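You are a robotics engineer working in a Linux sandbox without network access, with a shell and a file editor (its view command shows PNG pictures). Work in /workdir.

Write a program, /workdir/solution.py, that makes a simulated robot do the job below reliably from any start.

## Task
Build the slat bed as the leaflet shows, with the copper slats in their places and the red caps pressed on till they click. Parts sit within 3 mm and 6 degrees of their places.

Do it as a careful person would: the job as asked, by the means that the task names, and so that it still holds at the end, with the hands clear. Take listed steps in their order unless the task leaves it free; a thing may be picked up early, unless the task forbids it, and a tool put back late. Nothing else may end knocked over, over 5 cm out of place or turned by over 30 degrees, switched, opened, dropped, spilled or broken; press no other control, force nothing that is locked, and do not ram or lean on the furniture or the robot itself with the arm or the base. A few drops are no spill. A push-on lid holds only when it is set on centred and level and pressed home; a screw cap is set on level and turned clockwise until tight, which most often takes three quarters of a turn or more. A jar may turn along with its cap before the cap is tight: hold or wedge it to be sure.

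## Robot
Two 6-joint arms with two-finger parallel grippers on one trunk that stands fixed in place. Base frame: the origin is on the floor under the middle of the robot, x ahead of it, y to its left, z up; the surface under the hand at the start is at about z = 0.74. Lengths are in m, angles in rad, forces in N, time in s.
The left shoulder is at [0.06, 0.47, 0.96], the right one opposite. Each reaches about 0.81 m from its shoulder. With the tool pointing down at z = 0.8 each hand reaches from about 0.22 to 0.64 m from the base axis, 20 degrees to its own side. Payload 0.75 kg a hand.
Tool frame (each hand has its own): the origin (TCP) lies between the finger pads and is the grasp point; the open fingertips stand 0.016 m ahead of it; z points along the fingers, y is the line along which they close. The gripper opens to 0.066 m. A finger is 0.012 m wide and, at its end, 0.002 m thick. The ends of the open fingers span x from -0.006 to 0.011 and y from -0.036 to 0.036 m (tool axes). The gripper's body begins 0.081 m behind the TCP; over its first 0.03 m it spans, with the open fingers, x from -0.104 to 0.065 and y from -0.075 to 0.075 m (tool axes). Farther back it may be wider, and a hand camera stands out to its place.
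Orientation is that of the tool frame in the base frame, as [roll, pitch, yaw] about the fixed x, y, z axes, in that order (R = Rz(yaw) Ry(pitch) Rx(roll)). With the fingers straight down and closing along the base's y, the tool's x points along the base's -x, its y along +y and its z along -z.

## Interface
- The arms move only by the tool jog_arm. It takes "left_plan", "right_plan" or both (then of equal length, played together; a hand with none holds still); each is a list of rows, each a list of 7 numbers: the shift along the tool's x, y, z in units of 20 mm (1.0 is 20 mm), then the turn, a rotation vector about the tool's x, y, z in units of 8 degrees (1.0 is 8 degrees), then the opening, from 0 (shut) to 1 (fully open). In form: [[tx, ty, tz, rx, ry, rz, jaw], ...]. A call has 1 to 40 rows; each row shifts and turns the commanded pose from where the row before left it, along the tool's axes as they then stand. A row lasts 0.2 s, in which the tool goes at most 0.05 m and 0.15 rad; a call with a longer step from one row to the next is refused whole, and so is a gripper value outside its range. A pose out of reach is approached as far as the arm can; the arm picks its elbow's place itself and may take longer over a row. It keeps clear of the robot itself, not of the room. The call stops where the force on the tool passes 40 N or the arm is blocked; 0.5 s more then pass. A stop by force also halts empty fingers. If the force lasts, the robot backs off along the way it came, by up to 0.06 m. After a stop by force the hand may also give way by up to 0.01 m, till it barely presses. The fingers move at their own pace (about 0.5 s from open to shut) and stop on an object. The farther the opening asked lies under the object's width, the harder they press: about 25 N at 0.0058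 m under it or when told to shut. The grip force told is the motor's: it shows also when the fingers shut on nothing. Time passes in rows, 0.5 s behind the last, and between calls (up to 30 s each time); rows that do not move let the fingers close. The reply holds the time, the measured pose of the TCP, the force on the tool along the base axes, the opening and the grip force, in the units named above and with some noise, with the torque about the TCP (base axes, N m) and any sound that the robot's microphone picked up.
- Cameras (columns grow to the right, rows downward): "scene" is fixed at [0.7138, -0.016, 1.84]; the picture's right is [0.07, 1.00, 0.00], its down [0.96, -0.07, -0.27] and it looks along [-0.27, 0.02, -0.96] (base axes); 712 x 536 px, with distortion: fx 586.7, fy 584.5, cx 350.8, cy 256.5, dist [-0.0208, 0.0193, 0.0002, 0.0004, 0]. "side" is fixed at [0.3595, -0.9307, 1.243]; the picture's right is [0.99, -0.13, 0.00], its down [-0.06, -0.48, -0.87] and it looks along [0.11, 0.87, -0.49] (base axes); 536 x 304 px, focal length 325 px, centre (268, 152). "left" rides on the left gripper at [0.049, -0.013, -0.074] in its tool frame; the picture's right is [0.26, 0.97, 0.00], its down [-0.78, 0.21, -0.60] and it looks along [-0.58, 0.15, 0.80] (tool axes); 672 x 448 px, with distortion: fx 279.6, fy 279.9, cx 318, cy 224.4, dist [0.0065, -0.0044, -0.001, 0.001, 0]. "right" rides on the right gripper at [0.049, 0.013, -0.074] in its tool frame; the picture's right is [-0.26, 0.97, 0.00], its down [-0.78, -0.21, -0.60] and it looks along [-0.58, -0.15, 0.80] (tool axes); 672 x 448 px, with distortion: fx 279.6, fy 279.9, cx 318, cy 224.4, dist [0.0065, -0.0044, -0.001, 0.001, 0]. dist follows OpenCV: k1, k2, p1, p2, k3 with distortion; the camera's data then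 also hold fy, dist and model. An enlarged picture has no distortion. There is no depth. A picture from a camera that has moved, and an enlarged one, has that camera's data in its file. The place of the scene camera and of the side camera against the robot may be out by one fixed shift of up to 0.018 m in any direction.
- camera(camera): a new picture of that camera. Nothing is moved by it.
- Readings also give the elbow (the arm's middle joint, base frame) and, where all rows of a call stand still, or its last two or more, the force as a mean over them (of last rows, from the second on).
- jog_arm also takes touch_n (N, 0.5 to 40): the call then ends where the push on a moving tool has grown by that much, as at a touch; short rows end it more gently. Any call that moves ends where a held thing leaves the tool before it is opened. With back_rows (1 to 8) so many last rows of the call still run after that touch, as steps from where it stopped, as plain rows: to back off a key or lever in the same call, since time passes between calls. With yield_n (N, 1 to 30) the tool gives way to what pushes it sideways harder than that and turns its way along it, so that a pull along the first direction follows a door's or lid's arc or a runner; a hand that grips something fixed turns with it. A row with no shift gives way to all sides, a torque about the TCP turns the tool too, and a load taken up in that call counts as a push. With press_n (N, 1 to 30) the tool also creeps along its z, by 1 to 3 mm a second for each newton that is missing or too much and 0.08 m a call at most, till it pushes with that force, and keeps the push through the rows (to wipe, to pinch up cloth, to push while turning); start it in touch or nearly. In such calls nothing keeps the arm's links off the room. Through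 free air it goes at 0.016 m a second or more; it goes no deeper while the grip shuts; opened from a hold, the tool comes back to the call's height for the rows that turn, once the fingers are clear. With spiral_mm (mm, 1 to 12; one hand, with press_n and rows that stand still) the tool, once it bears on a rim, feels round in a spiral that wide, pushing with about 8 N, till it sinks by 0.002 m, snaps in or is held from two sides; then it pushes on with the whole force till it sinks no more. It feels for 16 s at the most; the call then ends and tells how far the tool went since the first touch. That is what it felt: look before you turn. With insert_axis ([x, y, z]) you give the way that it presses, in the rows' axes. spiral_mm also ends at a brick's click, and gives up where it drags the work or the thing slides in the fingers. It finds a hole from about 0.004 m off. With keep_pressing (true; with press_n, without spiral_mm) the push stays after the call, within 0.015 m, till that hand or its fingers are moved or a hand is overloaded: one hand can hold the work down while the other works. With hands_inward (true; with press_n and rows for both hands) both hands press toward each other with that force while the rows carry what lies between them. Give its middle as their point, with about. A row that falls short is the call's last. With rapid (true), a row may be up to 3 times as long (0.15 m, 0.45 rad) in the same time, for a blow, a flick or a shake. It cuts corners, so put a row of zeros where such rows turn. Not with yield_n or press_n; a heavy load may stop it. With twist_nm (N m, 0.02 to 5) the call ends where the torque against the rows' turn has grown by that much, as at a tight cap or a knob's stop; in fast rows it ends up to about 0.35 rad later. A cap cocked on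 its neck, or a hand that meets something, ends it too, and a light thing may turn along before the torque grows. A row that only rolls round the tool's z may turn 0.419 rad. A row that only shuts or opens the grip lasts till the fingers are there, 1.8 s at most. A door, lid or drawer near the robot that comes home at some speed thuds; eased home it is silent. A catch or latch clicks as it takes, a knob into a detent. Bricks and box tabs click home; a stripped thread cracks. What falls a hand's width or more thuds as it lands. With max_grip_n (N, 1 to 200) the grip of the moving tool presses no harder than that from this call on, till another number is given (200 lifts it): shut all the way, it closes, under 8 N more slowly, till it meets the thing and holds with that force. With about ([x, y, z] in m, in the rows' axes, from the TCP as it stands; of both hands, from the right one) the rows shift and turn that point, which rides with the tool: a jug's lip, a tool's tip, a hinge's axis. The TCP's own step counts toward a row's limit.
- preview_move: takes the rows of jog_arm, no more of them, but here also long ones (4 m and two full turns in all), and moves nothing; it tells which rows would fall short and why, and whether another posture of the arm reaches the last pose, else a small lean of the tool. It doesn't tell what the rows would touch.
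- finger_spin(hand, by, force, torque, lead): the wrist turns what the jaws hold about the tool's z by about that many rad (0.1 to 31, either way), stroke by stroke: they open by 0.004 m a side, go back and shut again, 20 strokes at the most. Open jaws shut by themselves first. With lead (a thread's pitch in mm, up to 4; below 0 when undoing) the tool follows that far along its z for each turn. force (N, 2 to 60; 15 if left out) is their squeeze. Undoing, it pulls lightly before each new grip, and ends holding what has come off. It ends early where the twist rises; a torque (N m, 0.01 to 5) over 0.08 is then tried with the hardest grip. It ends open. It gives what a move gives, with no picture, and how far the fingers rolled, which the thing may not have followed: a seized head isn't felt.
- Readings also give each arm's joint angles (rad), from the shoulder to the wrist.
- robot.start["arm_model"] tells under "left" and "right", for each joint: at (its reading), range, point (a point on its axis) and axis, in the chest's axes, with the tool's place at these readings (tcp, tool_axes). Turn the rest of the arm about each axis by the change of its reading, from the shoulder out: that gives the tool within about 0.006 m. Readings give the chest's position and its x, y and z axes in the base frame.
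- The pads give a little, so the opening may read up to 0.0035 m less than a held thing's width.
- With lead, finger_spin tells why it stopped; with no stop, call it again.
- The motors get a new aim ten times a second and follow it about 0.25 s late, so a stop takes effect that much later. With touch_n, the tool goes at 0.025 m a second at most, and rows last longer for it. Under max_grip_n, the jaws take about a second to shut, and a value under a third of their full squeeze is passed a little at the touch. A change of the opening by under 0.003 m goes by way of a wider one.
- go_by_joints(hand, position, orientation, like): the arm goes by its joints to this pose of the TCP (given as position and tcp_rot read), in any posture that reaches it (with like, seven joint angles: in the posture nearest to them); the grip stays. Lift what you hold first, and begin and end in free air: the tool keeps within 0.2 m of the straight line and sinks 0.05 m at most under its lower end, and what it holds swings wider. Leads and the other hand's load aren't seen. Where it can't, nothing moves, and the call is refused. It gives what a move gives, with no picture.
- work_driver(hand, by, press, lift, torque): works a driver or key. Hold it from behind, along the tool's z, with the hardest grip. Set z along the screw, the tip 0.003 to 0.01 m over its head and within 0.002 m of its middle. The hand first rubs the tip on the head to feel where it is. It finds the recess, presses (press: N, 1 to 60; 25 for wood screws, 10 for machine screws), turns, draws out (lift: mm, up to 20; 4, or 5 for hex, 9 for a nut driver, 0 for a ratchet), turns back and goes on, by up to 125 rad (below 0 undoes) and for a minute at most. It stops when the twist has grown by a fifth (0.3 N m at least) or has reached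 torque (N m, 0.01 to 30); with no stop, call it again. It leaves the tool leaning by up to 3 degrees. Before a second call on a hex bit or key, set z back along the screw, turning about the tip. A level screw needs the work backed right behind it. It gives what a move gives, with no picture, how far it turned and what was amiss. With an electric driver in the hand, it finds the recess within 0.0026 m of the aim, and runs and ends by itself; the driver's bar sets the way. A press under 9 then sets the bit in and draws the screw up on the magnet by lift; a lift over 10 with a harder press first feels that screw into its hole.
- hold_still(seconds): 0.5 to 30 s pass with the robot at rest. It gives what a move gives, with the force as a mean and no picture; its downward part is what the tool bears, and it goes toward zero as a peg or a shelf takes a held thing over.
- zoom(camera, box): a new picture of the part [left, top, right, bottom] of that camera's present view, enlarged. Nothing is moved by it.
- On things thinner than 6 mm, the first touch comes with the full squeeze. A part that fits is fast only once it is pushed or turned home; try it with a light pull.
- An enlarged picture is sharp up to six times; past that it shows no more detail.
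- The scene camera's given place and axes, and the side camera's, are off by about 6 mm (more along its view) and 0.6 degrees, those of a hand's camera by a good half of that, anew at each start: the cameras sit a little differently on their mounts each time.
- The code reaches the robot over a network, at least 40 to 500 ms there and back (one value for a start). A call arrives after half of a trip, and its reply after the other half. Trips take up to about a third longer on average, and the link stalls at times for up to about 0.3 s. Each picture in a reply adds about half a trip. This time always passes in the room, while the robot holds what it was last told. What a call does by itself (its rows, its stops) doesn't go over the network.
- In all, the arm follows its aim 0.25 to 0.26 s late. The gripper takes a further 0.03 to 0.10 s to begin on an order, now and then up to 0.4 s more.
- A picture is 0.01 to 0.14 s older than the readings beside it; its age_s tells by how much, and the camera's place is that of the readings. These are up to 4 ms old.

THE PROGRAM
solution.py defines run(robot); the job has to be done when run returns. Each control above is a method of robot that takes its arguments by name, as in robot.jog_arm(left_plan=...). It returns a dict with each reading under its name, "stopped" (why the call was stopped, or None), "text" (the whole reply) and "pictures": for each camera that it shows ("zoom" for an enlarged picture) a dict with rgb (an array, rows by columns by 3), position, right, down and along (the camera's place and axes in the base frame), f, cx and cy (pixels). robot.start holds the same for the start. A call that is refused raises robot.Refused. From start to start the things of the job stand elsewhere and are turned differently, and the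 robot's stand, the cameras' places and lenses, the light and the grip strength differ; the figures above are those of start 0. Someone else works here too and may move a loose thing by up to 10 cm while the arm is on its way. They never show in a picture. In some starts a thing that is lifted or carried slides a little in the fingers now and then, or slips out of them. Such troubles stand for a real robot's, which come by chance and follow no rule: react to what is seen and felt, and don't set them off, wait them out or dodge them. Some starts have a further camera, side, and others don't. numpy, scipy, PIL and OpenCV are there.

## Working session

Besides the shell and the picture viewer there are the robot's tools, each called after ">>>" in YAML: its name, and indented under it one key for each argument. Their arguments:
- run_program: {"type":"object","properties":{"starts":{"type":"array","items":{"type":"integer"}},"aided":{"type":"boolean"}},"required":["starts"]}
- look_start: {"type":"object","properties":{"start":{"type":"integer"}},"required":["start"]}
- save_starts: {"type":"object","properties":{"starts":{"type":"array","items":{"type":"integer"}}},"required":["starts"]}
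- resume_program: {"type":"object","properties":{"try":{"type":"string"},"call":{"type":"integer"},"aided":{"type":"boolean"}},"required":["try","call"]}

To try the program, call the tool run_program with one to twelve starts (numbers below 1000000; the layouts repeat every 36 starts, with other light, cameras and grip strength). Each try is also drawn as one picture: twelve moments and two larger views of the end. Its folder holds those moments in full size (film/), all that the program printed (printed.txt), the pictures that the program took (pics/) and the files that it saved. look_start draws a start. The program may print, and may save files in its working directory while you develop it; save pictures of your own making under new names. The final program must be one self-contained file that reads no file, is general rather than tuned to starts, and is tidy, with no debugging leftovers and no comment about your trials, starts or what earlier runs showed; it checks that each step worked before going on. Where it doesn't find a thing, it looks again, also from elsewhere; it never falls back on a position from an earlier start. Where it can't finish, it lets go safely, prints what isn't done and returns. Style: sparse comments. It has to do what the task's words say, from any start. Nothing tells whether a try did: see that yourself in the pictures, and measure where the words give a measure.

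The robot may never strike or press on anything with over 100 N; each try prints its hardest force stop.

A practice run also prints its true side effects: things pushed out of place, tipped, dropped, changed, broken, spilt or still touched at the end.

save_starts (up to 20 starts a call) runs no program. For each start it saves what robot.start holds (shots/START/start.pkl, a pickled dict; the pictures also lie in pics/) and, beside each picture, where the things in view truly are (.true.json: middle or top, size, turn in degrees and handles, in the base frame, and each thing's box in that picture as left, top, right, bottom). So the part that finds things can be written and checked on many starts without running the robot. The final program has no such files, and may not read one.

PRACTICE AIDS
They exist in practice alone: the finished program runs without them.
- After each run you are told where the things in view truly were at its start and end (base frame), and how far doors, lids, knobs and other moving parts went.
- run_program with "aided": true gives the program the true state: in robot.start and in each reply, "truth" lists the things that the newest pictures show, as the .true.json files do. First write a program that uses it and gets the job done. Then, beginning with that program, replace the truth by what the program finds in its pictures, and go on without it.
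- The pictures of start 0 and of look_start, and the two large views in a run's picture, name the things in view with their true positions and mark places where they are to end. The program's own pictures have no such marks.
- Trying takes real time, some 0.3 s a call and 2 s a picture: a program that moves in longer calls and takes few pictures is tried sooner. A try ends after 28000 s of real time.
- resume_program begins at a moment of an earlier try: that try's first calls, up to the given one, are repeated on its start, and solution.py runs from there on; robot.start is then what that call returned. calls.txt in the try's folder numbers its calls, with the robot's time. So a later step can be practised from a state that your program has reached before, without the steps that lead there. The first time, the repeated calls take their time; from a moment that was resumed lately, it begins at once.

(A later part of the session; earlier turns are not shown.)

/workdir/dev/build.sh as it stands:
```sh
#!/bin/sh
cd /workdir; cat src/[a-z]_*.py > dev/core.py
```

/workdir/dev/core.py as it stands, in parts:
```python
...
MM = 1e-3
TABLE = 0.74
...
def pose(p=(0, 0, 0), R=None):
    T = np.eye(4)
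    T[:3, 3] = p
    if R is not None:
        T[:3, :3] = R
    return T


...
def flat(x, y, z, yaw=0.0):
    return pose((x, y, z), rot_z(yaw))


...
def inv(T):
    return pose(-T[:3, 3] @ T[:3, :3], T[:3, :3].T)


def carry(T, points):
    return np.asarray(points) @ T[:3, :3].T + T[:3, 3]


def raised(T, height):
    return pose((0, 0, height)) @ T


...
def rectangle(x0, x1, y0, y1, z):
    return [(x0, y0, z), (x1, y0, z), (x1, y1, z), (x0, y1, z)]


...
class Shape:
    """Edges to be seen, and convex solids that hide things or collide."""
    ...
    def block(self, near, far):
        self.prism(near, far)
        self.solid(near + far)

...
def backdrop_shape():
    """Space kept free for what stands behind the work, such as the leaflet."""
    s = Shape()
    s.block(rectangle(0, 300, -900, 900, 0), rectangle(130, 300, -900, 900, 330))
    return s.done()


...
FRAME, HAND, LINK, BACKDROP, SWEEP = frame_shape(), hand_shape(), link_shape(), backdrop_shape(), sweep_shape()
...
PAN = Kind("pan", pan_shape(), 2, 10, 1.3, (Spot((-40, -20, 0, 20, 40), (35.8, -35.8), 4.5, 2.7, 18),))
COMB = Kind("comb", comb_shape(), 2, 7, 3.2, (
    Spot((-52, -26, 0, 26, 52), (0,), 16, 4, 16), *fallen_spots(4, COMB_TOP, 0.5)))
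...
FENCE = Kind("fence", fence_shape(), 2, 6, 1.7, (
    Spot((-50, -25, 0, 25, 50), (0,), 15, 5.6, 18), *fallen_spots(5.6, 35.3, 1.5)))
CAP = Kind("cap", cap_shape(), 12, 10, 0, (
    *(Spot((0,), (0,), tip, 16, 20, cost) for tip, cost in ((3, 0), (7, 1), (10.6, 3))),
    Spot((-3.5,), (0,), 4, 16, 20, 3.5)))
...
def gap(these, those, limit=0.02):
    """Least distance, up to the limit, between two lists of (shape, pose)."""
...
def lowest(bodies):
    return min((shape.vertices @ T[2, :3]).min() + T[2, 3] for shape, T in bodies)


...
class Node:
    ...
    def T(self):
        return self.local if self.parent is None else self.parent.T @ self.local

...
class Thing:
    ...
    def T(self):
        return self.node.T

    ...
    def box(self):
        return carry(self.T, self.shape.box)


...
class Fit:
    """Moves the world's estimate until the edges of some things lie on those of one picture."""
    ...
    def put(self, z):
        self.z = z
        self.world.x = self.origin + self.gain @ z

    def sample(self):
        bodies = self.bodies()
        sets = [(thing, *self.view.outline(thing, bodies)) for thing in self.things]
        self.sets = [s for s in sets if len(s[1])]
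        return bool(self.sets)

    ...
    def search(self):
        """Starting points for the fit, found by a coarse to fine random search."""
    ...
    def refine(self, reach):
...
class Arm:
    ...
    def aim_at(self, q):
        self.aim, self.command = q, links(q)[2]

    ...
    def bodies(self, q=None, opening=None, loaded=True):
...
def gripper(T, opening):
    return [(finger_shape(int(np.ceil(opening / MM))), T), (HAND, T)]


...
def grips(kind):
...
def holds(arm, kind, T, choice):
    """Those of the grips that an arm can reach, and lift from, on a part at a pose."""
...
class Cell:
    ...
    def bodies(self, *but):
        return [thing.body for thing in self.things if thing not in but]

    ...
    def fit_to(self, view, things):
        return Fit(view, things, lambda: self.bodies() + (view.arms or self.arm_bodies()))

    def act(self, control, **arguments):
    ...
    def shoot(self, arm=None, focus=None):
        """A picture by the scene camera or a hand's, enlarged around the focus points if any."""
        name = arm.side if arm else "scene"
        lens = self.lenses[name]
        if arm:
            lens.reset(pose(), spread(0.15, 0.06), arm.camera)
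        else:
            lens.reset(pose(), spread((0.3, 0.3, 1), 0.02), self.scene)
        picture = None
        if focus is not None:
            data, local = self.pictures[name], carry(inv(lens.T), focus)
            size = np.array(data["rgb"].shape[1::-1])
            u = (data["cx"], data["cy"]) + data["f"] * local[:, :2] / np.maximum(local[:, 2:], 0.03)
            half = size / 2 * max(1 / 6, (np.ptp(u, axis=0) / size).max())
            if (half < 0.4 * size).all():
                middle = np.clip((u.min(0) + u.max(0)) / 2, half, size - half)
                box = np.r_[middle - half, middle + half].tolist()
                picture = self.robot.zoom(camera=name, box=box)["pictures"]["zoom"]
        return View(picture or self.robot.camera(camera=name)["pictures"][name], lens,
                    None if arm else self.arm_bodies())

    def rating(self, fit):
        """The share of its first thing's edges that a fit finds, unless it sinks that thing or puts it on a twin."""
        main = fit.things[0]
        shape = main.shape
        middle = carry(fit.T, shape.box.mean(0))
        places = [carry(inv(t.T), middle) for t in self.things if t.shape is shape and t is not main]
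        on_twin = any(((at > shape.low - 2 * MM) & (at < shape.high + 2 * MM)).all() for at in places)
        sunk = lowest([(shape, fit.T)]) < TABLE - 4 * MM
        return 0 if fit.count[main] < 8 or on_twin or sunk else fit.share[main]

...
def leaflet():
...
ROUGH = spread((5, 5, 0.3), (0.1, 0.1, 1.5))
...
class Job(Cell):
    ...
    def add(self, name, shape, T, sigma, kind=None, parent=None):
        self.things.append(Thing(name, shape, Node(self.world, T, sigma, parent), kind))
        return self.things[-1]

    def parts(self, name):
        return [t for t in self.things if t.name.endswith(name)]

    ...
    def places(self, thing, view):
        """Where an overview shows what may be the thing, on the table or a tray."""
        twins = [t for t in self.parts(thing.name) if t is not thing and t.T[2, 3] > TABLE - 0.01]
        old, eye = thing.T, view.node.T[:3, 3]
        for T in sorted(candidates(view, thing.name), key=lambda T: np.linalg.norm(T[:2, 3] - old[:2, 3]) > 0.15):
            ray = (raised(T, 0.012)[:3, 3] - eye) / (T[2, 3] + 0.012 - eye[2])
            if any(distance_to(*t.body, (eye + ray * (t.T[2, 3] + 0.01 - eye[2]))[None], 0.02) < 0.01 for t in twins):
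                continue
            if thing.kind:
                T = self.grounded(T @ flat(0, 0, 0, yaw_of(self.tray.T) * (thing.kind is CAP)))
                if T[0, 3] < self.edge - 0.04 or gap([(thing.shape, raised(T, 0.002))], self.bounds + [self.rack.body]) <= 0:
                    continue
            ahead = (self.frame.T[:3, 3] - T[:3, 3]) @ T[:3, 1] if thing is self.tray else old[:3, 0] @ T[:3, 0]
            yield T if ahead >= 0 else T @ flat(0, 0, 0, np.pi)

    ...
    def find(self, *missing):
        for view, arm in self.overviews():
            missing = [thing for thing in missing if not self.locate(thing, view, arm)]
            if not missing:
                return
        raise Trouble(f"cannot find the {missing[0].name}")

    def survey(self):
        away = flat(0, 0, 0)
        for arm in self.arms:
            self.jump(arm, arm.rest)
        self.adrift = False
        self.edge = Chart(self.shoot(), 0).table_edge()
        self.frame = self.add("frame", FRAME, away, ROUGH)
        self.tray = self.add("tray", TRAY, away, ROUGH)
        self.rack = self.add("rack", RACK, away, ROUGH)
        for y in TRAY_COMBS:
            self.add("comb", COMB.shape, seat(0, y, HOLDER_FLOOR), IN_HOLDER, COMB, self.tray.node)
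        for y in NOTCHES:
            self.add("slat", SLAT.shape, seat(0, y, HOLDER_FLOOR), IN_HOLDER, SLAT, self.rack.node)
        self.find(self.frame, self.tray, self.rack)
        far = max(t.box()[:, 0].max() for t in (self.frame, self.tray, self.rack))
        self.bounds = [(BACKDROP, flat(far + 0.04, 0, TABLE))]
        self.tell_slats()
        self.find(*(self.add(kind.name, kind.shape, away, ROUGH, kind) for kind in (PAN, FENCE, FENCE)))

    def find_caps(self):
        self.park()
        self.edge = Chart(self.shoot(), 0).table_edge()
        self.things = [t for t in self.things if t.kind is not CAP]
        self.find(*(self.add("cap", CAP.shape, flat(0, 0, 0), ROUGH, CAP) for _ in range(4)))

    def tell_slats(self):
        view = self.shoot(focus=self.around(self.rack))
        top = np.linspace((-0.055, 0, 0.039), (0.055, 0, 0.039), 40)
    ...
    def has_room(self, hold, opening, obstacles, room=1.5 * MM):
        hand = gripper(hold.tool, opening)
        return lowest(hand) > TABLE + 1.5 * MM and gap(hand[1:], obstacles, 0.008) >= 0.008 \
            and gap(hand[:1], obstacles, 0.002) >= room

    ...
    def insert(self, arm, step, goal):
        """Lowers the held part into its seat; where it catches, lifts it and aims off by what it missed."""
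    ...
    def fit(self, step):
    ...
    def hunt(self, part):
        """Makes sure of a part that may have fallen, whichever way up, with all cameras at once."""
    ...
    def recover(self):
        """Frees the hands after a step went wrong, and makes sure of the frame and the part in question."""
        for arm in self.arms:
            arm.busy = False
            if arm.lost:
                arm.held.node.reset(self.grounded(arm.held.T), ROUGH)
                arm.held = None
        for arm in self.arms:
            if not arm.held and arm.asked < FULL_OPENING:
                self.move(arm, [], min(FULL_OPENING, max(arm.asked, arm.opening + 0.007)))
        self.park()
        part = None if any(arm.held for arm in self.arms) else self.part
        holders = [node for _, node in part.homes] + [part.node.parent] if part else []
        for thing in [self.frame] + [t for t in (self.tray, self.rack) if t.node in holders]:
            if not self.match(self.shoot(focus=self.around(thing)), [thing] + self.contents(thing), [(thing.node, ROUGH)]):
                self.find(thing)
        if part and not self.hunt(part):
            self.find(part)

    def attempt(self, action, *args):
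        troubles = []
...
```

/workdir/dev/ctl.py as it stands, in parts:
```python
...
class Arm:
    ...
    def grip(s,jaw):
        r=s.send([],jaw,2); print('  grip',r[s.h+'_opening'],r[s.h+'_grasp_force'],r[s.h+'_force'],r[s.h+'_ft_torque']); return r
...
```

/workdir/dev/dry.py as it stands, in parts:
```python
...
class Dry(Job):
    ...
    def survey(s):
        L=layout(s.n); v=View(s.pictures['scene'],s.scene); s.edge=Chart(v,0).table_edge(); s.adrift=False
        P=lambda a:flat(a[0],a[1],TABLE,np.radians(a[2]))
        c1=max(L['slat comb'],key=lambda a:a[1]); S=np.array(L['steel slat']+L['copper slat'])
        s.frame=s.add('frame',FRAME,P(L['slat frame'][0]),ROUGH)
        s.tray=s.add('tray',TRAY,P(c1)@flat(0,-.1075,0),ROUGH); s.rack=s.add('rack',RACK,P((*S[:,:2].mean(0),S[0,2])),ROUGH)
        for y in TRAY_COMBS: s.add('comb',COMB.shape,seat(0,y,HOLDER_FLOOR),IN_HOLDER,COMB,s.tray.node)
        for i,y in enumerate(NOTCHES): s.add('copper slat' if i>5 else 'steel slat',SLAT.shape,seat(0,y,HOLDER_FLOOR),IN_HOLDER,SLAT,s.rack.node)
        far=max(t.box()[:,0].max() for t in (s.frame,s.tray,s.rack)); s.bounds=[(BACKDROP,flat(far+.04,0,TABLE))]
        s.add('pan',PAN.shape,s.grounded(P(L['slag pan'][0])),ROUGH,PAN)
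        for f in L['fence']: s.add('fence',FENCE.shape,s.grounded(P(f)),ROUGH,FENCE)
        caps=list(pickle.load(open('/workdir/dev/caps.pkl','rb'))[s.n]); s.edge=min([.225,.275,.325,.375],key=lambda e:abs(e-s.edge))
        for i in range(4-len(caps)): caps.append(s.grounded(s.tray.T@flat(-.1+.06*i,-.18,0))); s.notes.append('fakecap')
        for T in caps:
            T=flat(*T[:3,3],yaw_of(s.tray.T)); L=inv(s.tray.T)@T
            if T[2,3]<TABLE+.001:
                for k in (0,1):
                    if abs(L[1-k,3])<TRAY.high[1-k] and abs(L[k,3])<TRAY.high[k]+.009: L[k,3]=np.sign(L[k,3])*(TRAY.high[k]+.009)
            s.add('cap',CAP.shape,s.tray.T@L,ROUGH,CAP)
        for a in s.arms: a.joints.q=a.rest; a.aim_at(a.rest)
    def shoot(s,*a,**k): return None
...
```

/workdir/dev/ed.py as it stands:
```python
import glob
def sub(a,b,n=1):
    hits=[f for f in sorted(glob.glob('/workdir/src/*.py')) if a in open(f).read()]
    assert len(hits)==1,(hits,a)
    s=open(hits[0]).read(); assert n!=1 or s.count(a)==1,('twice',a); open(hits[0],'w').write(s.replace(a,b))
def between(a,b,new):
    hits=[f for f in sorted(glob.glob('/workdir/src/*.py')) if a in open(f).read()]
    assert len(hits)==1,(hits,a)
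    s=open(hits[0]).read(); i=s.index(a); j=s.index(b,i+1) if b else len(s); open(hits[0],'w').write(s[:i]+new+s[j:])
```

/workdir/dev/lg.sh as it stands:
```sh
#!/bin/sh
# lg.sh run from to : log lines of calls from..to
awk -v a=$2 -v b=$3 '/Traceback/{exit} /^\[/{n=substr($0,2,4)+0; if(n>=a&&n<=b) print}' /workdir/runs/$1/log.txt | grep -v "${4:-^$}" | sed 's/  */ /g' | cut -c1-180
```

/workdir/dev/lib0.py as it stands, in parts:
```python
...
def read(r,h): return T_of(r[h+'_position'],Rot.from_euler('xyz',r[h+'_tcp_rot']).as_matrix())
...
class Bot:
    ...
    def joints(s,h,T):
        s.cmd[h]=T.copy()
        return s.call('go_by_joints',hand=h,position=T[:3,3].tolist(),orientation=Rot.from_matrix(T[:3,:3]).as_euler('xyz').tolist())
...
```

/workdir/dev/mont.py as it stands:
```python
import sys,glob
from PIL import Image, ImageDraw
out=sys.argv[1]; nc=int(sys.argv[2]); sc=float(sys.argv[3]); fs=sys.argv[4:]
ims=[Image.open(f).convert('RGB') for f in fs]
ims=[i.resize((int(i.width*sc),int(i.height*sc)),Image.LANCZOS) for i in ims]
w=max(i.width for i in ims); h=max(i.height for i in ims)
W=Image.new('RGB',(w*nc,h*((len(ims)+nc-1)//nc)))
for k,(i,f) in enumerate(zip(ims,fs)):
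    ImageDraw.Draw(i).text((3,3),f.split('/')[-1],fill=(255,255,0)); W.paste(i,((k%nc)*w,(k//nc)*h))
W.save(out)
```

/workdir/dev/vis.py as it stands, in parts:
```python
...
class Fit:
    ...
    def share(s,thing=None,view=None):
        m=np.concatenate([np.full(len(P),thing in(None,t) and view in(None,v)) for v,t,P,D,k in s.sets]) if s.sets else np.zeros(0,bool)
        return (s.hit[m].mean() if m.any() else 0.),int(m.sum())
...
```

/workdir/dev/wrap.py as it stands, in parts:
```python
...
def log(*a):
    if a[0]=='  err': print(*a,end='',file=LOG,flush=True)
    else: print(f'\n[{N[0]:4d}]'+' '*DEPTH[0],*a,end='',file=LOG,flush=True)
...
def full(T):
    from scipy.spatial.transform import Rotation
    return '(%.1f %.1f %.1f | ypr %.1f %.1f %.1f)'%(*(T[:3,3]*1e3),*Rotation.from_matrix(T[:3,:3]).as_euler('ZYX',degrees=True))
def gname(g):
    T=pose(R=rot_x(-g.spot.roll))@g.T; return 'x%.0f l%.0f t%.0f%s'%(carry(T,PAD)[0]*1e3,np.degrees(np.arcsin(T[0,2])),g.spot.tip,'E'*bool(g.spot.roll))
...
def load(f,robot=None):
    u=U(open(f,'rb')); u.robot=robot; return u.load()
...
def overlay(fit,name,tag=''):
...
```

```bash
cd /workdir && grep -H "TROUBLE" runs/02[0-36]*/log.txt | sed 's/  */ /g' | cut -c1-130 | awk -F'TROUBLE' '{split($1,a,"/"); k=a[2]" "$2; if(!(k in s)){s[k]=1; print a[2],substr($1,length($1)-6),$2}}'
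```

```text
020_start0 [ 105]   the copper slat does not sit right
020_start28 [ 126]   the comb does not go in
020_start3 [ 190]   the copper slat does not sit right
020_start7 [ 121]   the arms are in each other's way
021_start0 [ 304]   the fingers missed the cap
021_start28 :[ 94]   the comb does not go in
021_start3 :[ 87]   stopped in row 9 (right hand): the held thing left the tool; the commanded pose is now the m
021_start7 [ 454]   the fence does not sit right
022_start0 [ 304]   the fingers missed the cap
022_start0 [ 339]   a cap is out of reach
022_start0 [ 386]   no way to take the cap to its place
023_start36 [ 130]   the left hand cannot reach [ 0.4 -0. 0.8]
023_start36 [ 135]   the left hand cannot reach [ 0.4 -0. 0.9]
023_start37 [ 422]   the fingers missed the cap
023_start37 [ 496]   the cap is not where it was
023_start37 [ 517]   cannot find the cap
023_start40 [ 138]   the pan does not go in
023_start40 [ 251]   stopped in row 12 (left hand): the held thing left the tool; the commanded pose is now the
023_start40 [ 263]   the fingers do not get down to the copper slat
023_start40 [ 269]   no way to take the copper slat to its place
023_start50 [ 132]   the pan does not sit right
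023_start54 [ 244]   the steel slat does not sit right
023_start58 [ 273]   stopped in row 9 (left hand): the held thing left the tool; the commanded pose is now the 
023_start67 :[ 54]   the pan does not sit right
023_start67 :[ 59]   no way to take the pan to its place
026_start74 [ 333]   the fingers missed the fence
026_start77 [ 246]   stopped in row 9 (left hand): the held thing left the tool; the commanded pose is now the 
026_start80 [ 461]   the cap does not go in
026_start81 [ 524]   the cap does not sit right
026_start82 :[ 54]   cannot find the cap
026_start84 [ 233]   stopped in row 10 (left hand): the held thing left the tool; the commanded pose is now the
```

```bash
cd /workdir && cat runs/026*/log.txt runs/025*/log.txt runs/023*/log.txt | grep -o " fr[ame]*:[0-9.]*/[0-9]*" | sed 's/.*://' | awk -F/ '$2>60{print int($1*20)/20}' | sort -n | uniq -c; grep -H " fr:0\.[0-4][0-9]/[0-9]\{2,3\}" runs/026*/log.txt runs/025*/log.txt | cut -c1-200 | head
cat > dev/t41.py <<'E'
import sys; sys.path.insert(0,'dev')
import wrap; from wrap import *
for s in (37,67):
    j=load(f'runs/025_start{s}/end.pkl'); part=[t for t in j.parts('comb') if t.seat is None][0]; print(full(part.T), j.edge)
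    obstacles=j.bodies(part)+j.bounds
    for arm in j.arms:
        H=holds(arm,COMB,part.T,grips(COMB)); ok=[h for h in H if j.has_room(h,h.grip.wide,obstacles)]
        print(arm.side,len(H),len(ok),[gname(h.grip) for h in ok])
        for h in H[:40:4]:
            hand=gripper(h.tool,h.grip.wide); print('  ',gname(h.grip),'low %.1f'%((lowest(hand)-TABLE)*1e3),[(t.name,round(gap(hand[:1],[t.body],.004)*1e3,1),round(gap(hand[1:],[t.body],.01)*1e3,1)) for t in j.things if t is not part and gap(hand,[t.body],.008)<.008])
E
python dev/t41.py
```

```text
      1 0
      1 0.05
      1 0.45
     19 0.5
     50 0.55
    151 0.6
    297 0.65
    453 0.7
    696 0.75
    827 0.8
    385 0.85
     91 0.9
      1 0.95
runs/026_start77/log.txt:[ 419]    fit 0419_190 left f280 cap:0.66/32 fr:0.46/117 co:0.00/0 co:0.25/103 fe:0.00/0 fe:0.19/185 z2=2 d [ 0.2  0.2 -0.1] (424.8 157.7 804.0 | -5.2 t0.1) 0.1s
runs/026_start80/log.txt:[ 305]    fit 0305_181 left f280 steel slat:0.53/90 fr:0.04/188 co:0.35/66 co:0.18/2 z2=20 d [-0.1  0.1  0. ] (499.2 19.2 775.4 | -90.5 t0.4) 0.2s
runs/026_start80/log.txt:[ 305]    fit 0305_182 left f280 steel slat:0.72/89 fr:0.05/188 co:0.35/65 co:0.17/3 z2=25 d [0.2 0.3 4.5] (499.5 19.4 779.9 | -90.4 t0.9) 0.2s
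(589.5 -455.8 745.9 | ypr -0.1 0.1 88.5) 0.3705000000000002
left 0 0 []
right 14 0 []
   x-26 l-20 t0E low 6.2 [('tray', np.float64(0.7), 10.0)]
   x-26 l20 t0E low 6.2 [('tray', np.float64(0.7), 10.0)]
   x0 l20 t0E low 6.2 [('tray', np.float64(0.6), 10.0)]
   x26 l20 t0E low 6.2 [('tray', np.float64(0.6), 10.0)]
(304.0 -30.9 740.6 | ypr 90.1 0.1 87.9) 0.2625000000000001
left 36 0 []
   x-26 l-30 t0E low 0.8 []
   x0 l-30 t0E low 0.8 []
   x0 l10 t0E low 0.8 []
   x26 l0 t0E low 0.7 []
   x-26 l10 t0E low 0.7 []
   x-26 l42 t0E low 0.7 []
   x0 l20 t0E low 0.8 []
   x0 l48 t0E low 0.8 []
   x26 l28 t0E low 0.8 []
right 44 0 []
   x-26 l-20 t0E low 0.8 []
   x-26 l20 t0E low 0.8 []
   x-26 l48 t0E low 0.8 []
   x0 l10 t0E low 0.8 []
   x0 l42 t0E low 0.8 []
   x26 l10 t0E low 0.7 []
   x26 l42 t0E low 0.7 []
   x-26 l-10 t0E low 0.7 []
   x0 l-20 t0E low 0.8 []
   x0 l20 t0E low 0.8 []
```

```bash
cd /workdir && cat > /tmp/e1.py <<'E'
from ed import *
sub('''    """Space kept free for what stands behind the work, such as the leaflet."""
    s = Shape()
    s.block(rectangle(0, 300, -900, 900, 0), rectangle(130, 300, -900, 900, 330))''',
'''    """Space kept free for what stands behind the work."""
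    s = Shape()
    s.block(rectangle(0, 300, 0, 1000, 0), rectangle(130, 300, 0, 1000, 330))''')
sub('''        far = max(t.box()[:, 0].max() for t in (self.frame, self.tray, self.rack))
        self.bounds = [(BACKDROP, flat(far + 0.04, 0, TABLE))]
''','''        self.bounds = [self.backdrop(self.frame.T[1, 3] - 0.34)]
''')
sub('''        self.find(*(self.add(kind.name, kind.shape, away, ROUGH, kind) for kind in (PAN, FENCE, FENCE)))
''','''        self.find(*(self.add(kind.name, kind.shape, away, ROUGH, kind) for kind in (PAN, FENCE, FENCE)))
        self.close_bounds()

    def backdrop(self, y):
        return BACKDROP, flat(max(t.box()[:, 0].max() for t in self.things) + 0.04, y, TABLE)

    def close_bounds(self):
        """The first bound covers the leaflet behind the frame; beside it, parts may stand farther back."""
        self.bounds[1:] = [self.backdrop(self.bounds[0][1][1, 3] - BACKDROP.high[1])]
''')
sub('''        self.find(*(self.add("cap", CAP.shape, flat(0, 0, 0), ROUGH, CAP) for _ in range(4)))
''','''        self.find(*(self.add("cap", CAP.shape, flat(0, 0, 0), ROUGH, CAP) for _ in range(4)))
        self.close_bounds()
''')
sub('''                if T[0, 3] < self.edge - 0.04 or gap([(thing.shape, raised(T, 0.002))], self.bounds + [self.rack.body]) <= 0:
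                    continue''','''                if not self.edge - 0.04 < T[0, 3] < self.bounds[0][1][0, 3] + 0.12 \\
                        or gap([(thing.shape, raised(T, 0.002))], [self.bounds[0], self.rack.body]) <= 0:
                    continue''')
sub('''        if part and not self.hunt(part):
            self.find(part)
''','''        if part and not self.hunt(part):
            self.find(part)
        self.close_bounds()
''')
sub('''        hand = gripper(hold.tool, opening)
        return lowest(hand)''','''        hand = gripper(raised(hold.tool, hold.grip.spot.push / 2 * MM), opening)
        return lowest(hand)''')
sub('''        """The share of its first thing's edges that a fit finds, unless it sinks that thing or puts it on a twin."""''',
'''        """The share of its first thing's edges that a fit finds, or 0 if the fit cannot be right."""''')
sub('''        return 0 if fit.count[main] < 8 or on_twin or sunk else fit.share[main]''',
'''        astray = any(t.shape is FRAME and fit.count[t] > 60 and fit.share[t] < 0.35 for t in fit.things)
        return 0 if fit.count[main] < 8 or on_twin or sunk or astray else fit.share[main]''')
E
PYTHONPATH=dev python /tmp/e1.py && sh dev/build.sh && python dev/t41.py | grep -v "^  " | cut -c1-200; sh dev/lg.sh 026_start80 298 318 'route' | cut -c1-170
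```

```text
(589.5 -455.8 745.9 | ypr -0.1 0.1 88.5) 0.3705000000000002
left 0 0 []
right 14 14 ['x-26 l-20 t0E', 'x-26 l-10 t0E', 'x-26 l0 t0E', 'x-26 l10 t0E', 'x-26 l20 t0E', 'x0 l-10 t0E', 'x0 l0 t0E', 'x0 l10 t0E', 'x0 l20 t0E', 'x0 l28 t0E', 'x26 l0 t0E', 'x26 l10 t0E', 'x26 l2
(304.0 -30.9 740.6 | ypr 90.1 0.1 87.9) 0.2625000000000001
left 36 36 ['x-26 l-30 t0E', 'x-26 l-20 t0E', 'x-26 l-10 t0E', 'x-26 l0 t0E', 'x0 l-30 t0E', 'x0 l-20 t0E', 'x0 l-10 t0E', 'x0 l0 t0E', 'x0 l10 t0E', 'x26 l-30 t0E', 'x26 l-20 t0E', 'x26 l-10 t0E', 'x
right 44 44 ['x-26 l-20 t0E', 'x-26 l-10 t0E', 'x-26 l0 t0E', 'x-26 l10 t0E', 'x-26 l20 t0E', 'x-26 l28 t0E', 'x-26 l35 t0E', 'x-26 l42 t0E', 'x-26 l48 t0E', 'x0 l-20 t0E', 'x0 l-10 t0E', 'x0 l0 t0E',
[ 298] . jog l n14 F[-7.3 3.1 3.1] o15.4 err [-1.2 -0.6 0.6]
[ 298] miss [-1.3 -0.6 0.7] [1.5 0.7]
[ 299] . jog l n4 F[-7.4 2.4 2.3] o2.2 
[ 299] insert left steel slat (91.0 0.0 29.6 | -90.0 t0.0)
[ 300] . jog l n34 F[ 1.3 -0.7 2.3] o2.2 err [0.5 0.9 0.1]
[ 300] watch right steel slat 
[ 300] inspect left steel slat
[ 301] fit 0301_176 right f1220 steel slat:0.70/199 fr:0.62/54 co:0.87/2 co:0.76/43 z2=2 d [-0.1 -0.5 0.1] (500.3 19.8 801.8 | -90.5 t1.1) 0.2s
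[ 302] fit 0302_177 left f280 steel slat:0.66/89 fr:0.62/172 co:0.81/20 co:0.56/52 z2=5 d [-0.3 -0. 0. ] (500.0 19.7 801.9 | -90.5 t0.6) 0.2s
[ 302] -> inspect (91.3 0.6 61.8 | -90.0 t0.3) doubt 0.30
[ 303] . jog l n8 F[ 1.9 -1.5 0.8] o2.2 err [-0.7 -0.2 -0. ]
[ 303] inspect left steel slat
[ 304] fit 0304_178 right f1238 steel slat:0.62/111 fr:0.70/123 co:0.00/0 co:0.72/34 z2=0 d [ 0. -0. -0.1] (499.3 19.2 775.4 | -90.6 t0.6) 0.2s
[ 304] fit 0304_179 right f1238 steel slat:0.62/110 fr:0.70/123 co:0.00/0 co:0.72/34 z2=0 d [ 0. -0. -0.1] (499.3 19.2 775.4 | -90.6 t0.6) 0.2s
[ 304] fit 0304_180 right f1238 steel slat:0.63/110 fr:0.70/123 co:0.00/0 co:0.72/34 z2=1 d [ 0. -0.1 -0.1] (499.3 19.1 775.4 | -90.6 t0.7) 0.3s
[ 305] fit 0305_181 left f280 steel slat:0.53/90 fr:0.04/188 co:0.35/66 co:0.18/2 z2=20 d [-0.1 0.1 0. ] (499.2 19.2 775.4 | -90.5 t0.4) 0.2s
[ 305] fit 0305_182 left f280 steel slat:0.72/89 fr:0.05/188 co:0.35/65 co:0.17/3 z2=25 d [0.2 0.3 4.5] (499.5 19.4 779.9 | -90.4 t0.9) 0.2s
[ 306] fit 0306_183 scene f3039 steel slat:0.54/34 fr:0.73/215 co:0.81/71 co:0.80/79 z2=9 d [0.3 0.4 0.5] (499.8 19.9 780.4 | -90.1 t1.2) 0.2s
[ 306] fit 0306_184 scene f3039 steel slat:0.81/37 fr:0.73/215 co:0.82/71 co:0.80/79 z2=9 d [-0.2 0.6 -8.4] (499.3 20.0 771.4 | -90.6 t1.2) 0.1s
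[ 306] -> inspect (90.2 0.7 31.5 | -90.2 t1.2) doubt 0.40
[ 307] . jog l n4 F[-12.9 12.1 4.1] o2.2 err [ 0.3 0.8 -2. ]
[ 307] miss [ 0.2 0.9 -2. ] [0.9 2. ]
[ 307] release left 
[ 308] . jog l n4 F[-2.5 2.3 1.4] o8.9 
[ 309] . jog l n11 F[ 2.1 -2.1 -5.5] o8.9 err [-0.8 1.3 -1.5]
[ 310] . jog l n4 F[ 8.5 -6.9 -2.3] o65.9 
[ 310] inspect left steel slat
[ 311] fit 0311_185 right f1254 steel slat:0.75/125 fr:0.71/140 co:0.00/0 co:0.68/44 z2=7 d [ 0.7 -1.6 3.9] (500.1 19.3 769.9 | -90.7 t2.6) 0.2s
[ 312] fit 0312_186 left f280 steel slat:0.74/111 fr:0.74/214 co:0.84/28 co:0.62/109 z2=5 d [-0.6 0.1 -0.2] (499.5 19.5 769.8 | -90.6 t0.9) 0.2s
[ 312] -> inspect (90.4 0.2 29.8 | -90.2 t0.2) doubt 0.27
[ 312] fit steel slat
[ 312] take left steel slat (0.0 0.0 0.0 | 0.0 t0.0) 
[ 312] poise left steel slat (-27.6 -0.0 36.9 | -180.0 t20.0)
[ 313] . jog l n22 F[ 8.6 -2.7 -2.5] o65.9 err [1.5 0.4 1.7]
[ 314] fit 0314_187 left f280 steel slat:0.65/107 ra:0.73/191 z2=1 d [-0.2 0.2 -0. ] (552.0 325.0 748.9 | -7.8 t0.1) 0.2s
[ 314] fit 0314_188 left f280 steel slat:0.66/107 ra:0.73/187 z2=4 d [ 0.5 -0. -0.2] (552.7 324.7 748.7 | -7.9 t0.3) 0.1s
[ 314] grasp left steel slat (0.0 0.0 0.0 | 0.0 t0.0) 
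[ 315] . jog l n14 F[-6.6 2. 3.6] o15.2 err [ 0.1 -0.2 1. ]
[ 315] miss [ 0.3 -0.2 1.1] [0.3 1.1]
[ 316] . jog l n4 F[-3.8 1.5 3.3] o2.5 
[ 316] insert left steel slat (117.0 0.0 29.6 | -90.0 t0.0)
[ 317] . jog l n31 F[ 0.7 -1. 0.8] o2.5 err [-0.3 1.3 -2.3]
[ 317] watch right steel slat 
[ 318] . jog r n19 F[ -4.7 -10.3 -1.2] o66.2 err [-0.8 1. 0.4]
[ 318] inspect left steel slat
```

```bash
cd /workdir && python dev/mont.py v/a.png 2 1 runs/026_start80/f/0302_177.jpg runs/026_start80/f/0305_181.jpg runs/026_start80/f/0304_178.jpg runs/026_start80/f/0306_184.jpg
```

```text
(no output)
```

View /workdir/v/a.png

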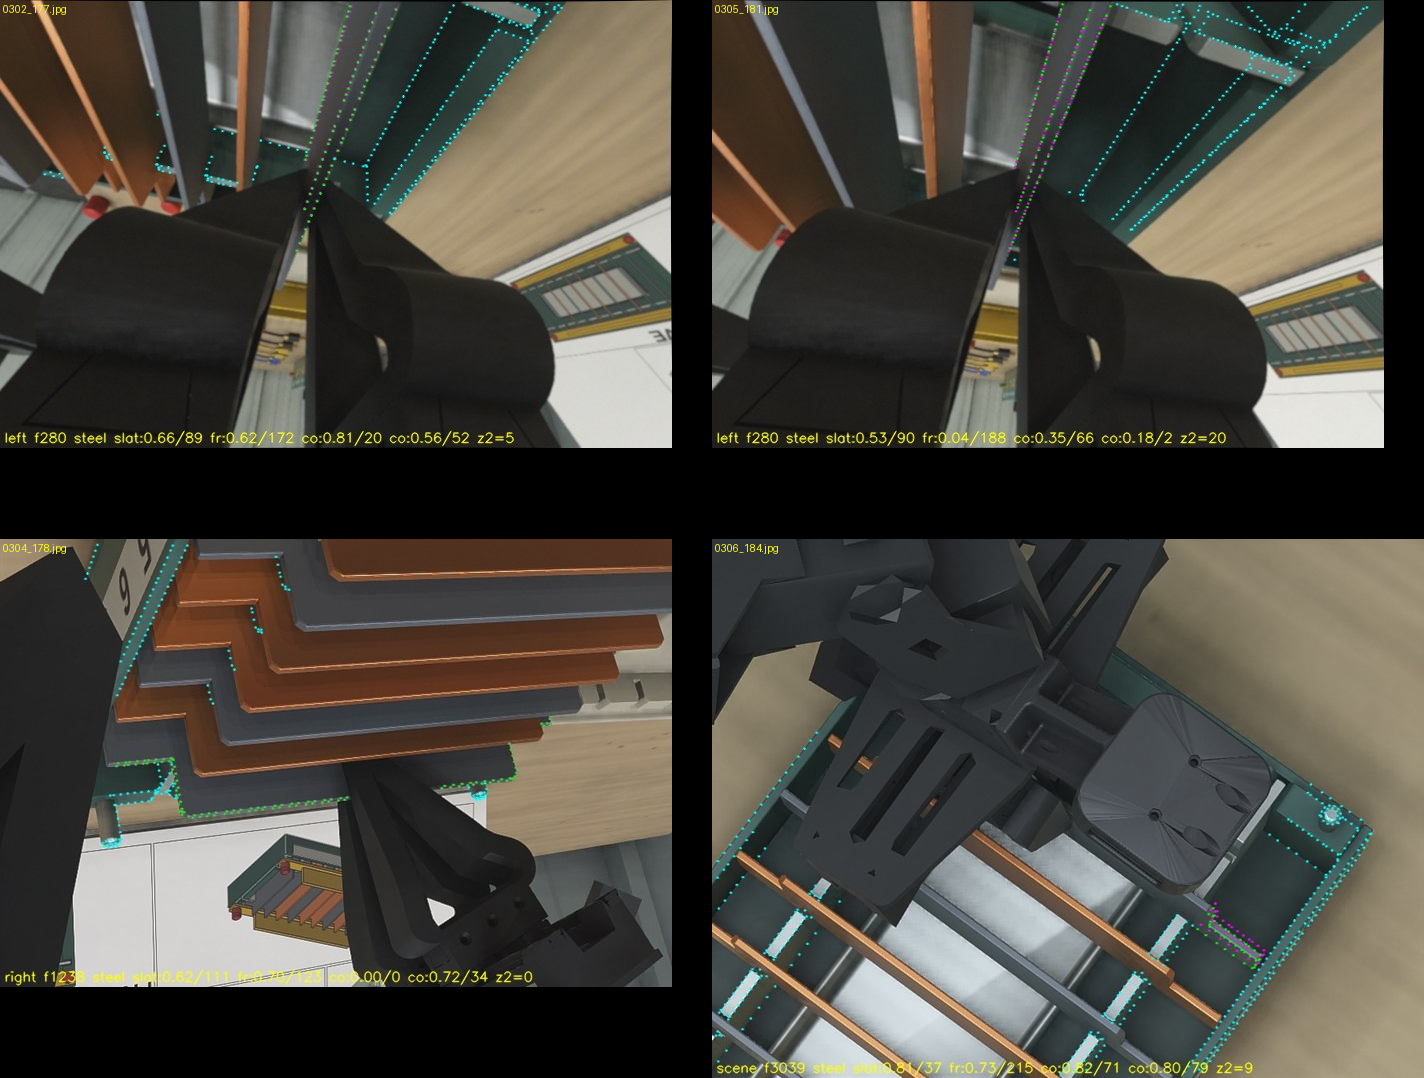

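```bash
cd /workdir && cat > dev/t42.py <<'E'
import sys; sys.path.insert(0,'dev')
import wrap; from wrap import *
f=sys.argv[1]
job,view,things,png=load(f); rgb=cv2.imdecode(np.frombuffer(png,'u1'),1)
view.rgb=rgb; view.log=cv2.GaussianBlur(np.log(rgb.astype('f4')+12),(0,0),.7); view.maps={}
osolve=Fit.solve
def solve(s):
    for z in [s.z]+s.search():
        s.put(z); a=s.refine(4); b=s.refine(2.5); print('%.2f %.2f z2 %.0f %.0f'%(a,b,z@z,s.z@s.z),{t.name:round(v,2) for t,v in s.share.items()})
    s.put(s.z*0); s.sample()
Fit.solve=solve
fit=job.fit_to(view,things); overlay(fit,'v/a.png')
E
python dev/t42.py runs/026_start80/f/0305_181.pkl
```

```text
0.21 0.22 z2 0 5 {'steel slat': np.float64(0.56), 'frame': np.float64(0.08), 'comb': np.float64(0.17)}
0.23 0.24 z2 17 18 {'steel slat': np.float64(0.51), 'frame': np.float64(0.05), 'comb': np.float64(0.17)}
0.24 0.25 z2 15 19 {'steel slat': np.float64(0.53), 'frame': np.float64(0.05), 'comb': np.float64(0.18)}
0.21 0.22 z2 1 6 {'steel slat': np.float64(0.55), 'frame': np.float64(0.08), 'comb': np.float64(0.17)}
0.25 0.25 z2 10 19 {'steel slat': np.float64(0.52), 'frame': np.float64(0.05), 'comb': np.float64(0.18)}
```

View /workdir/v/a.png

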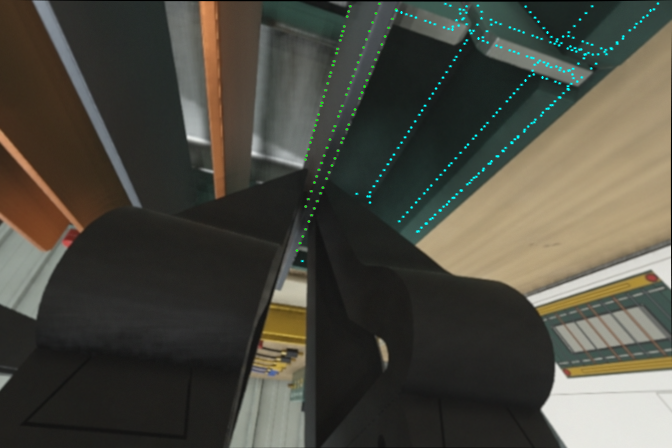

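```bash
cd /workdir && cat > dev/t43.py <<'E'
import pickle,glob,numpy as np
np.set_printoptions(suppress=True,precision=1)
def calls(d):
    f=open(d+'/calls.pkl','rb')
    while 1:
        try: yield pickle.load(f)
        except EOFError: return
C=list(calls('runs/026_start80'))
for n,name,k,r,aims in C[301:308]: print(n,name,list(r.keys())[:4],len(r), np.array(r.get('left_position',[0,0,0]))*1e3)
for d in sorted(glob.glob('runs/026*')):
    last=None
    for n,name,k,r,aims in calls(d):
        if 'left_position' not in r: continue
        p=np.array([r['left_position'],r['right_position']])
        if name in('camera','zoom') and last is not None and abs(p-last).max()>.0008: print(d,n,((p-last)*1e3).tolist())
        last=p
E
python dev/t43.py | head -40
```

```text
302 camera ['stopped', 'text', 'taken'] 3 [0. 0. 0.]
303 jog_arm ['stopped', 'text', 'time', 'left_position'] 24 [501.8  16.2 813.5]
304 zoom ['stopped', 'text', '4.43 times; it has an f, cx and cy of its own'] 3 [0. 0. 0.]
305 camera ['stopped', 'text', 'taken'] 3 [0. 0. 0.]
306 zoom ['stopped', 'text', '4.88 times; it has an f, cx and cy of its own'] 3 [0. 0. 0.]
307 jog_arm ['stopped', 'text', 'time', 'left_position'] 24 [502.1  17.  808.1]
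308 jog_arm ['stopped', 'text', 'time', 'left_position'] 24 [502.4  17.3 805.7]
```

```bash
cd /workdir && cat > dev/t44.py <<'E'
import pickle,glob,json,sys,numpy as np; sys.path.insert(0,'dev')
from core import *
from scipy.spatial.transform import Rotation as Ro
np.set_printoptions(suppress=True,precision=1)
def calls(d):
    f=open(d+'/calls.pkl','rb')
    while 1:
        try: yield pickle.load(f)
        except EOFError: return
for d in sorted(glob.glob('runs/026*')):
    fs=[f for f in sorted(glob.glob(d+'/pics/*.json')) if not f.split('/')[-1].startswith('000')]
    shots=[]; last=None
    for n,name,k,r,aims in calls(d):
        if name in('camera','zoom'): shots.append((n,k['camera'],last))
        elif 'left_position' in r: last=r
    out={'left':[],'right':[]}
    print(d,len(fs),len(shots))
    for f,(n,cam,r) in zip(fs,shots):
        if cam=='scene': continue
        J=json.load(open(f)); T=pose(r[cam+'_position'],Ro.from_euler('xyz',r[cam+'_tcp_rot']).as_matrix())
        out[cam].append((n,*carry(inv(T),J['position'])*1e3))
    for cam,a in out.items():
        a=np.array(a); e=a[:,1:]-np.median(a[:,1:],0); print(' ',cam,e.std(0),[(int(n),v.round(1).tolist()) for n,v in zip(a[:,0],e) if np.linalg.norm(v)>2.5])
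E
python dev/t44.py | cut -c1-400; cat runs/026_start80/pics/$(ls runs/026_start80/pics | grep left.json | sed -n 20p)
```

```text
runs/026_start74 200 200
  left [0.5 0.5 0.3] []
  right [0.8 0.4 0.3] [(112, [2.5, 0.1, -0.1])]
runs/026_start77 220 220
  left [0.4 0.6 0.4] [(419, [0.6, 0.3, 3.0])]
  right [0.3 0.3 0.3] []
runs/026_start78 200 200
  left [0.6 0.5 0.3] []
  right [0.4 0.5 0.5] [(386, [0.8, -0.2, 3.0]), (460, [0.2, -1.5, 3.0])]
runs/026_start80 272 272
  left [0.7 0.4 0.6] [(305, [2.4, -0.4, 5.0])]
  right [0.6 0.5 0.3] []
runs/026_start81 225 225
  left [0.5 0.5 0.3] []
  right [0.7 0.6 0.3] []
runs/026_start82 96 96
  left [0.2 0.5 0.2] []
  right [0.4 0.3 0.2] []
runs/026_start83 206 206
  left [0.5 0.6 0.4] []
  right [0.5 0.6 0.5] [(489, [0.3, -0.5, 4.2])]
runs/026_start84 225 225
  left [0.3 0.4 0.3] []
  right [0.5 0.4 0.3] []
{"position": [0.4101, 0.0625, 0.9438], "right": [0.9776, 0.2087, 0.0283], "down": [0.146, -0.7683, 0.6232], "along": [0.1518, -0.6051, -0.7815], "f": 279.6, "cx": 318.0, "cy": 224.4, "fy": 279.9, "dist": [0.0065, -0.0044, -0.001, 0.001, 0], "model": "radial", "age_s": 0.039}
```

```bash
cd /workdir && cat > /tmp/e2.py <<'E'
from ed import *
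sub('''        name = arm.side if arm else "scene"
        lens = self.lenses[name]
''','''        if any(hand.held for hand in self.arms):        # a part that has caught may still be sliding in
            self.act(self.robot.hold_still, seconds=0.5)
        name = arm.side if arm else "scene"
        lens = self.lenses[name]
''')
E
PYTHONPATH=dev python /tmp/e2.py && sh dev/build.sh && python - <<'E'
import re
s=open('dev/dry.py').read()
s=s.replace("far=max(t.box()[:,0].max() for t in (s.frame,s.tray,s.rack)); s.bounds=[(BACKDROP,flat(far+.04,0,TABLE))]","s.bounds=[s.backdrop(s.frame.T[1,3]-.34)]")
s=s.replace("        for i in range(4-len(caps))","        if s.n==10: caps.append(flat(.715,-.44,TABLE))\n        for i in range(4-len(caps))")
s=s.replace("        for a in s.arms: a.joints.q=a.rest; a.aim_at(a.rest)","        s.close_bounds()\n        for a in s.arms: a.joints.q=a.rest; a.aim_at(a.rest)")
open('dev/dry.py','w').write(s)
E
time python dev/dry.py | cut -c1-210
```

```text
 0 ok slide2 (448 -6 -144)>(398 4 -144) Rpin edge-53 ho0 pa0.0 co0.0 sl0.1 fe0.2 ca0.9 rows3800  12s
 1 ok slide2 (596 -53 -87)>(466 -63 -87) Rpin edge-7 ho5 pa0.0 co0.2 sl2.0 fe0.6 ca0.2 rows4781  14s
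 2 ok slide2 (506 -59 1)>(406 11 1) Rpin edge-23 ho1 ca0.2 pa0.0 co0.9 sl0.9 fe1.1 rows3789  11s
 3 ok slide2 (482 -73 -174)>(402 -43 -174) edge-34 ho0 pa0.0 co0.0 sl0.9 fe0.1 ca1.0 rows3753  8s
 4 ok slide2 (563 27 170)>(443 37 180) Rpin edge-84 ho2 pa0.2 co0.7 sl1.2 fe1.1 ca0.6 rows4355  11s
 5 ok slide2 (512 1 85)>(362 21 85) Rpin edge+34 ho0 pa0.0 co0.0 sl0.7 fe0.2 ca0.6 rows3775  10s
 6 ok slide2 (547 45 -142)>(447 35 -142) Rpin Rpin edge-103 ho0 pa0.2 co0.3 sl0.0 fe0.3 ca0.6 rows3846  12s
 7 ok slide2 (571 -15 162)>(441 25 -178) Rpin edge-89 ho2 pa0.1 co0.7 sl1.1 fe1.1 ca0.4 rows4456  10s
 8 ok slide2 (573 19 -10)>(413 19 0) Rpin edge-64 ho1 pa0.0 co1.4 sl1.1 fe1.1 ca0.2 rows3862  9s
 9 ok fakecap slide2 (571 27 -3)>(401 27 -3) Rpin edge-81 ho2 pa0.0 co1.5 sl0.6 fe1.1 ca0.3 rows4300  10s
10 ok slide2 (498 -24 -13)>(398 16 -3) Rpin edge-34 ho1 pa0.0 co1.3 sl0.5 fe1.1 ca0.4 rows3927  12s
11 ok slide2 (512 -102 -92)>(402 -92 -92) edge+32 ho5 pa0.0 co0.0 sl1.4 fe0.0 ca0.3 rows4248  12s
12 ok slide2 (558 -30 -171)>(438 10 -171) Rpin edge-101 ho0 ca0.6 pa0.0 co0.8 sl0.5 fe1.3 rows3934  11s
13 ok slide2 (466 6 177)>(406 16 177) Rpin edge-26 ho1 pa0.0 co1.6 sl0.7 fe0.7 ca0.2 rows4061  11s
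14 ok slide1 (645 -111 -93)>(475 -101 -93) edge+2 ho7 ca1.0 pa0.0 co0.0 sl3.4 fe0.2 rows5167  22s
15 ok slide2 (504 -14 175)>(404 26 175) Rpin edge-30 ho2 ca0.2 pa0.0 co1.5 sl0.6 fe0.7 rows4253  12s
16 ok slide2 (470 60 16)>(420 -0 16) Rpin edge-26 ho0 ca1.8 pa0.0 co0.2 sl0.3 fe0.6 rows3725  11s
17 ok slide2 (489 2 -90)>(369 2 -90) Rtab edge+54 ho1 pa0.0 co0.0 sl1.3 fe0.1 ca1.0 rows4152  16s
18 ok  edge+162 ho7 pa0.0 co0.2 sl2.1 fe0.4 ca0.3 rows4228  11s
19 ok slide2 (552 -62 -7)>(442 -102 -7) edge-45 ho5 pa0.0 co0.0 sl1.4 fe0.1 ca0.6 rows4150  9s
20 ok slide2 (514 34 -89)>(374 34 -89) Rpin edge+6 ho1 pa0.0 co0.2 sl1.6 fe0.3 ca0.5 rows4199  10s
21 ok slide2 (481 2 -28)>(411 -18 -28) edge-40 ho5 pa0.0 co1.5 sl2.0 fe1.5 ca0.7 rows4114  9s
22 ok slide2 (541 -90 167)>(441 -100 167) edge-52 ho6 pa0.0 co0.0 sl1.7 fe0.2 ca0.5 rows4304  8s
23 ok  edge+33 ho4 pa0.0 co0.0 sl1.4 fe0.0 ca0.4 rows3907  9s
24 ok slide2 (503 -23 21)>(423 -13 21) Rpin edge-76 ho0 pa0.0 co0.2 sl0.3 fe0.2 ca0.6 rows3437  11s
25 ok slide2 (484 -92 179)>(374 -82 179) edge-5 ho0 pa0.0 co0.0 sl1.6 fe0.0 ca0.4 rows3643  8s
26 ok slide2 (451 -3 179)>(411 7 179) Rpin edge-18 ho1 pa0.0 co0.8 sl1.0 fe0.7 ca0.2 rows4164  9s
27 ok slide2 (538 -50 -88)>(388 -40 -88) edge+18 ho3 ca0.7 pa0.0 co0.0 sl1.4 fe0.0 rows4435  8s
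28 ok  edge+94 ho8 pa0.0 co0.0 sl1.3 fe0.0 ca0.3 rows4886  10s
29 ok fakecap slide2 (551 -18 -1)>(411 22 -1) Rpin edge-68 ho1 pa0.0 co2.0 sl0.5 fe1.1 ca0.2 rows3567  8s
30 ok slide2 (501 -105 -89)>(421 -95 -89) edge+53 ho6 pa0.0 co0.0 sl1.2 fe0.1 ca0.5 rows4541  9s
31 ok  edge+154 ho6 pa0.0 co0.0 sl1.4 fe0.0 ca0.2 rows4046  8s
32 ok slide2 (520 -147 -91)>(370 -137 -91) edge+2 ho6 ca0.1 pa0.0 co0.0 sl2.0 fe0.0 rows4531  11s
33 ok slide2 (518 -18 15)>(418 -18 15) Rpin edge-27 ho0 ca0.4 pa0.0 co0.1 sl0.6 fe0.2 rows3552  9s
34 ok slide2 (613 -103 -90)>(463 -83 -90) edge-2 ho6 ca1.1 pa0.0 co0.1 sl1.2 fe0.2 rows4882  13s
35 ok fakecap slide2 (542 -110 -171)>(472 -190 -171) edge-17 ho8 ca0.5 pa0.0 co0.0 sl1.4 fe0.0 rows4291  9s
real	3m14.707s
user	6m22.048s
sys	0m0.452s
```

```bash
cd /workdir && (nohup sh -c 'for i in $(seq 1 80); do free -m | sed -n 2p; sleep 30; done' > /tmp/mem.txt 2>&1 &)
```

```text
(no output)
```

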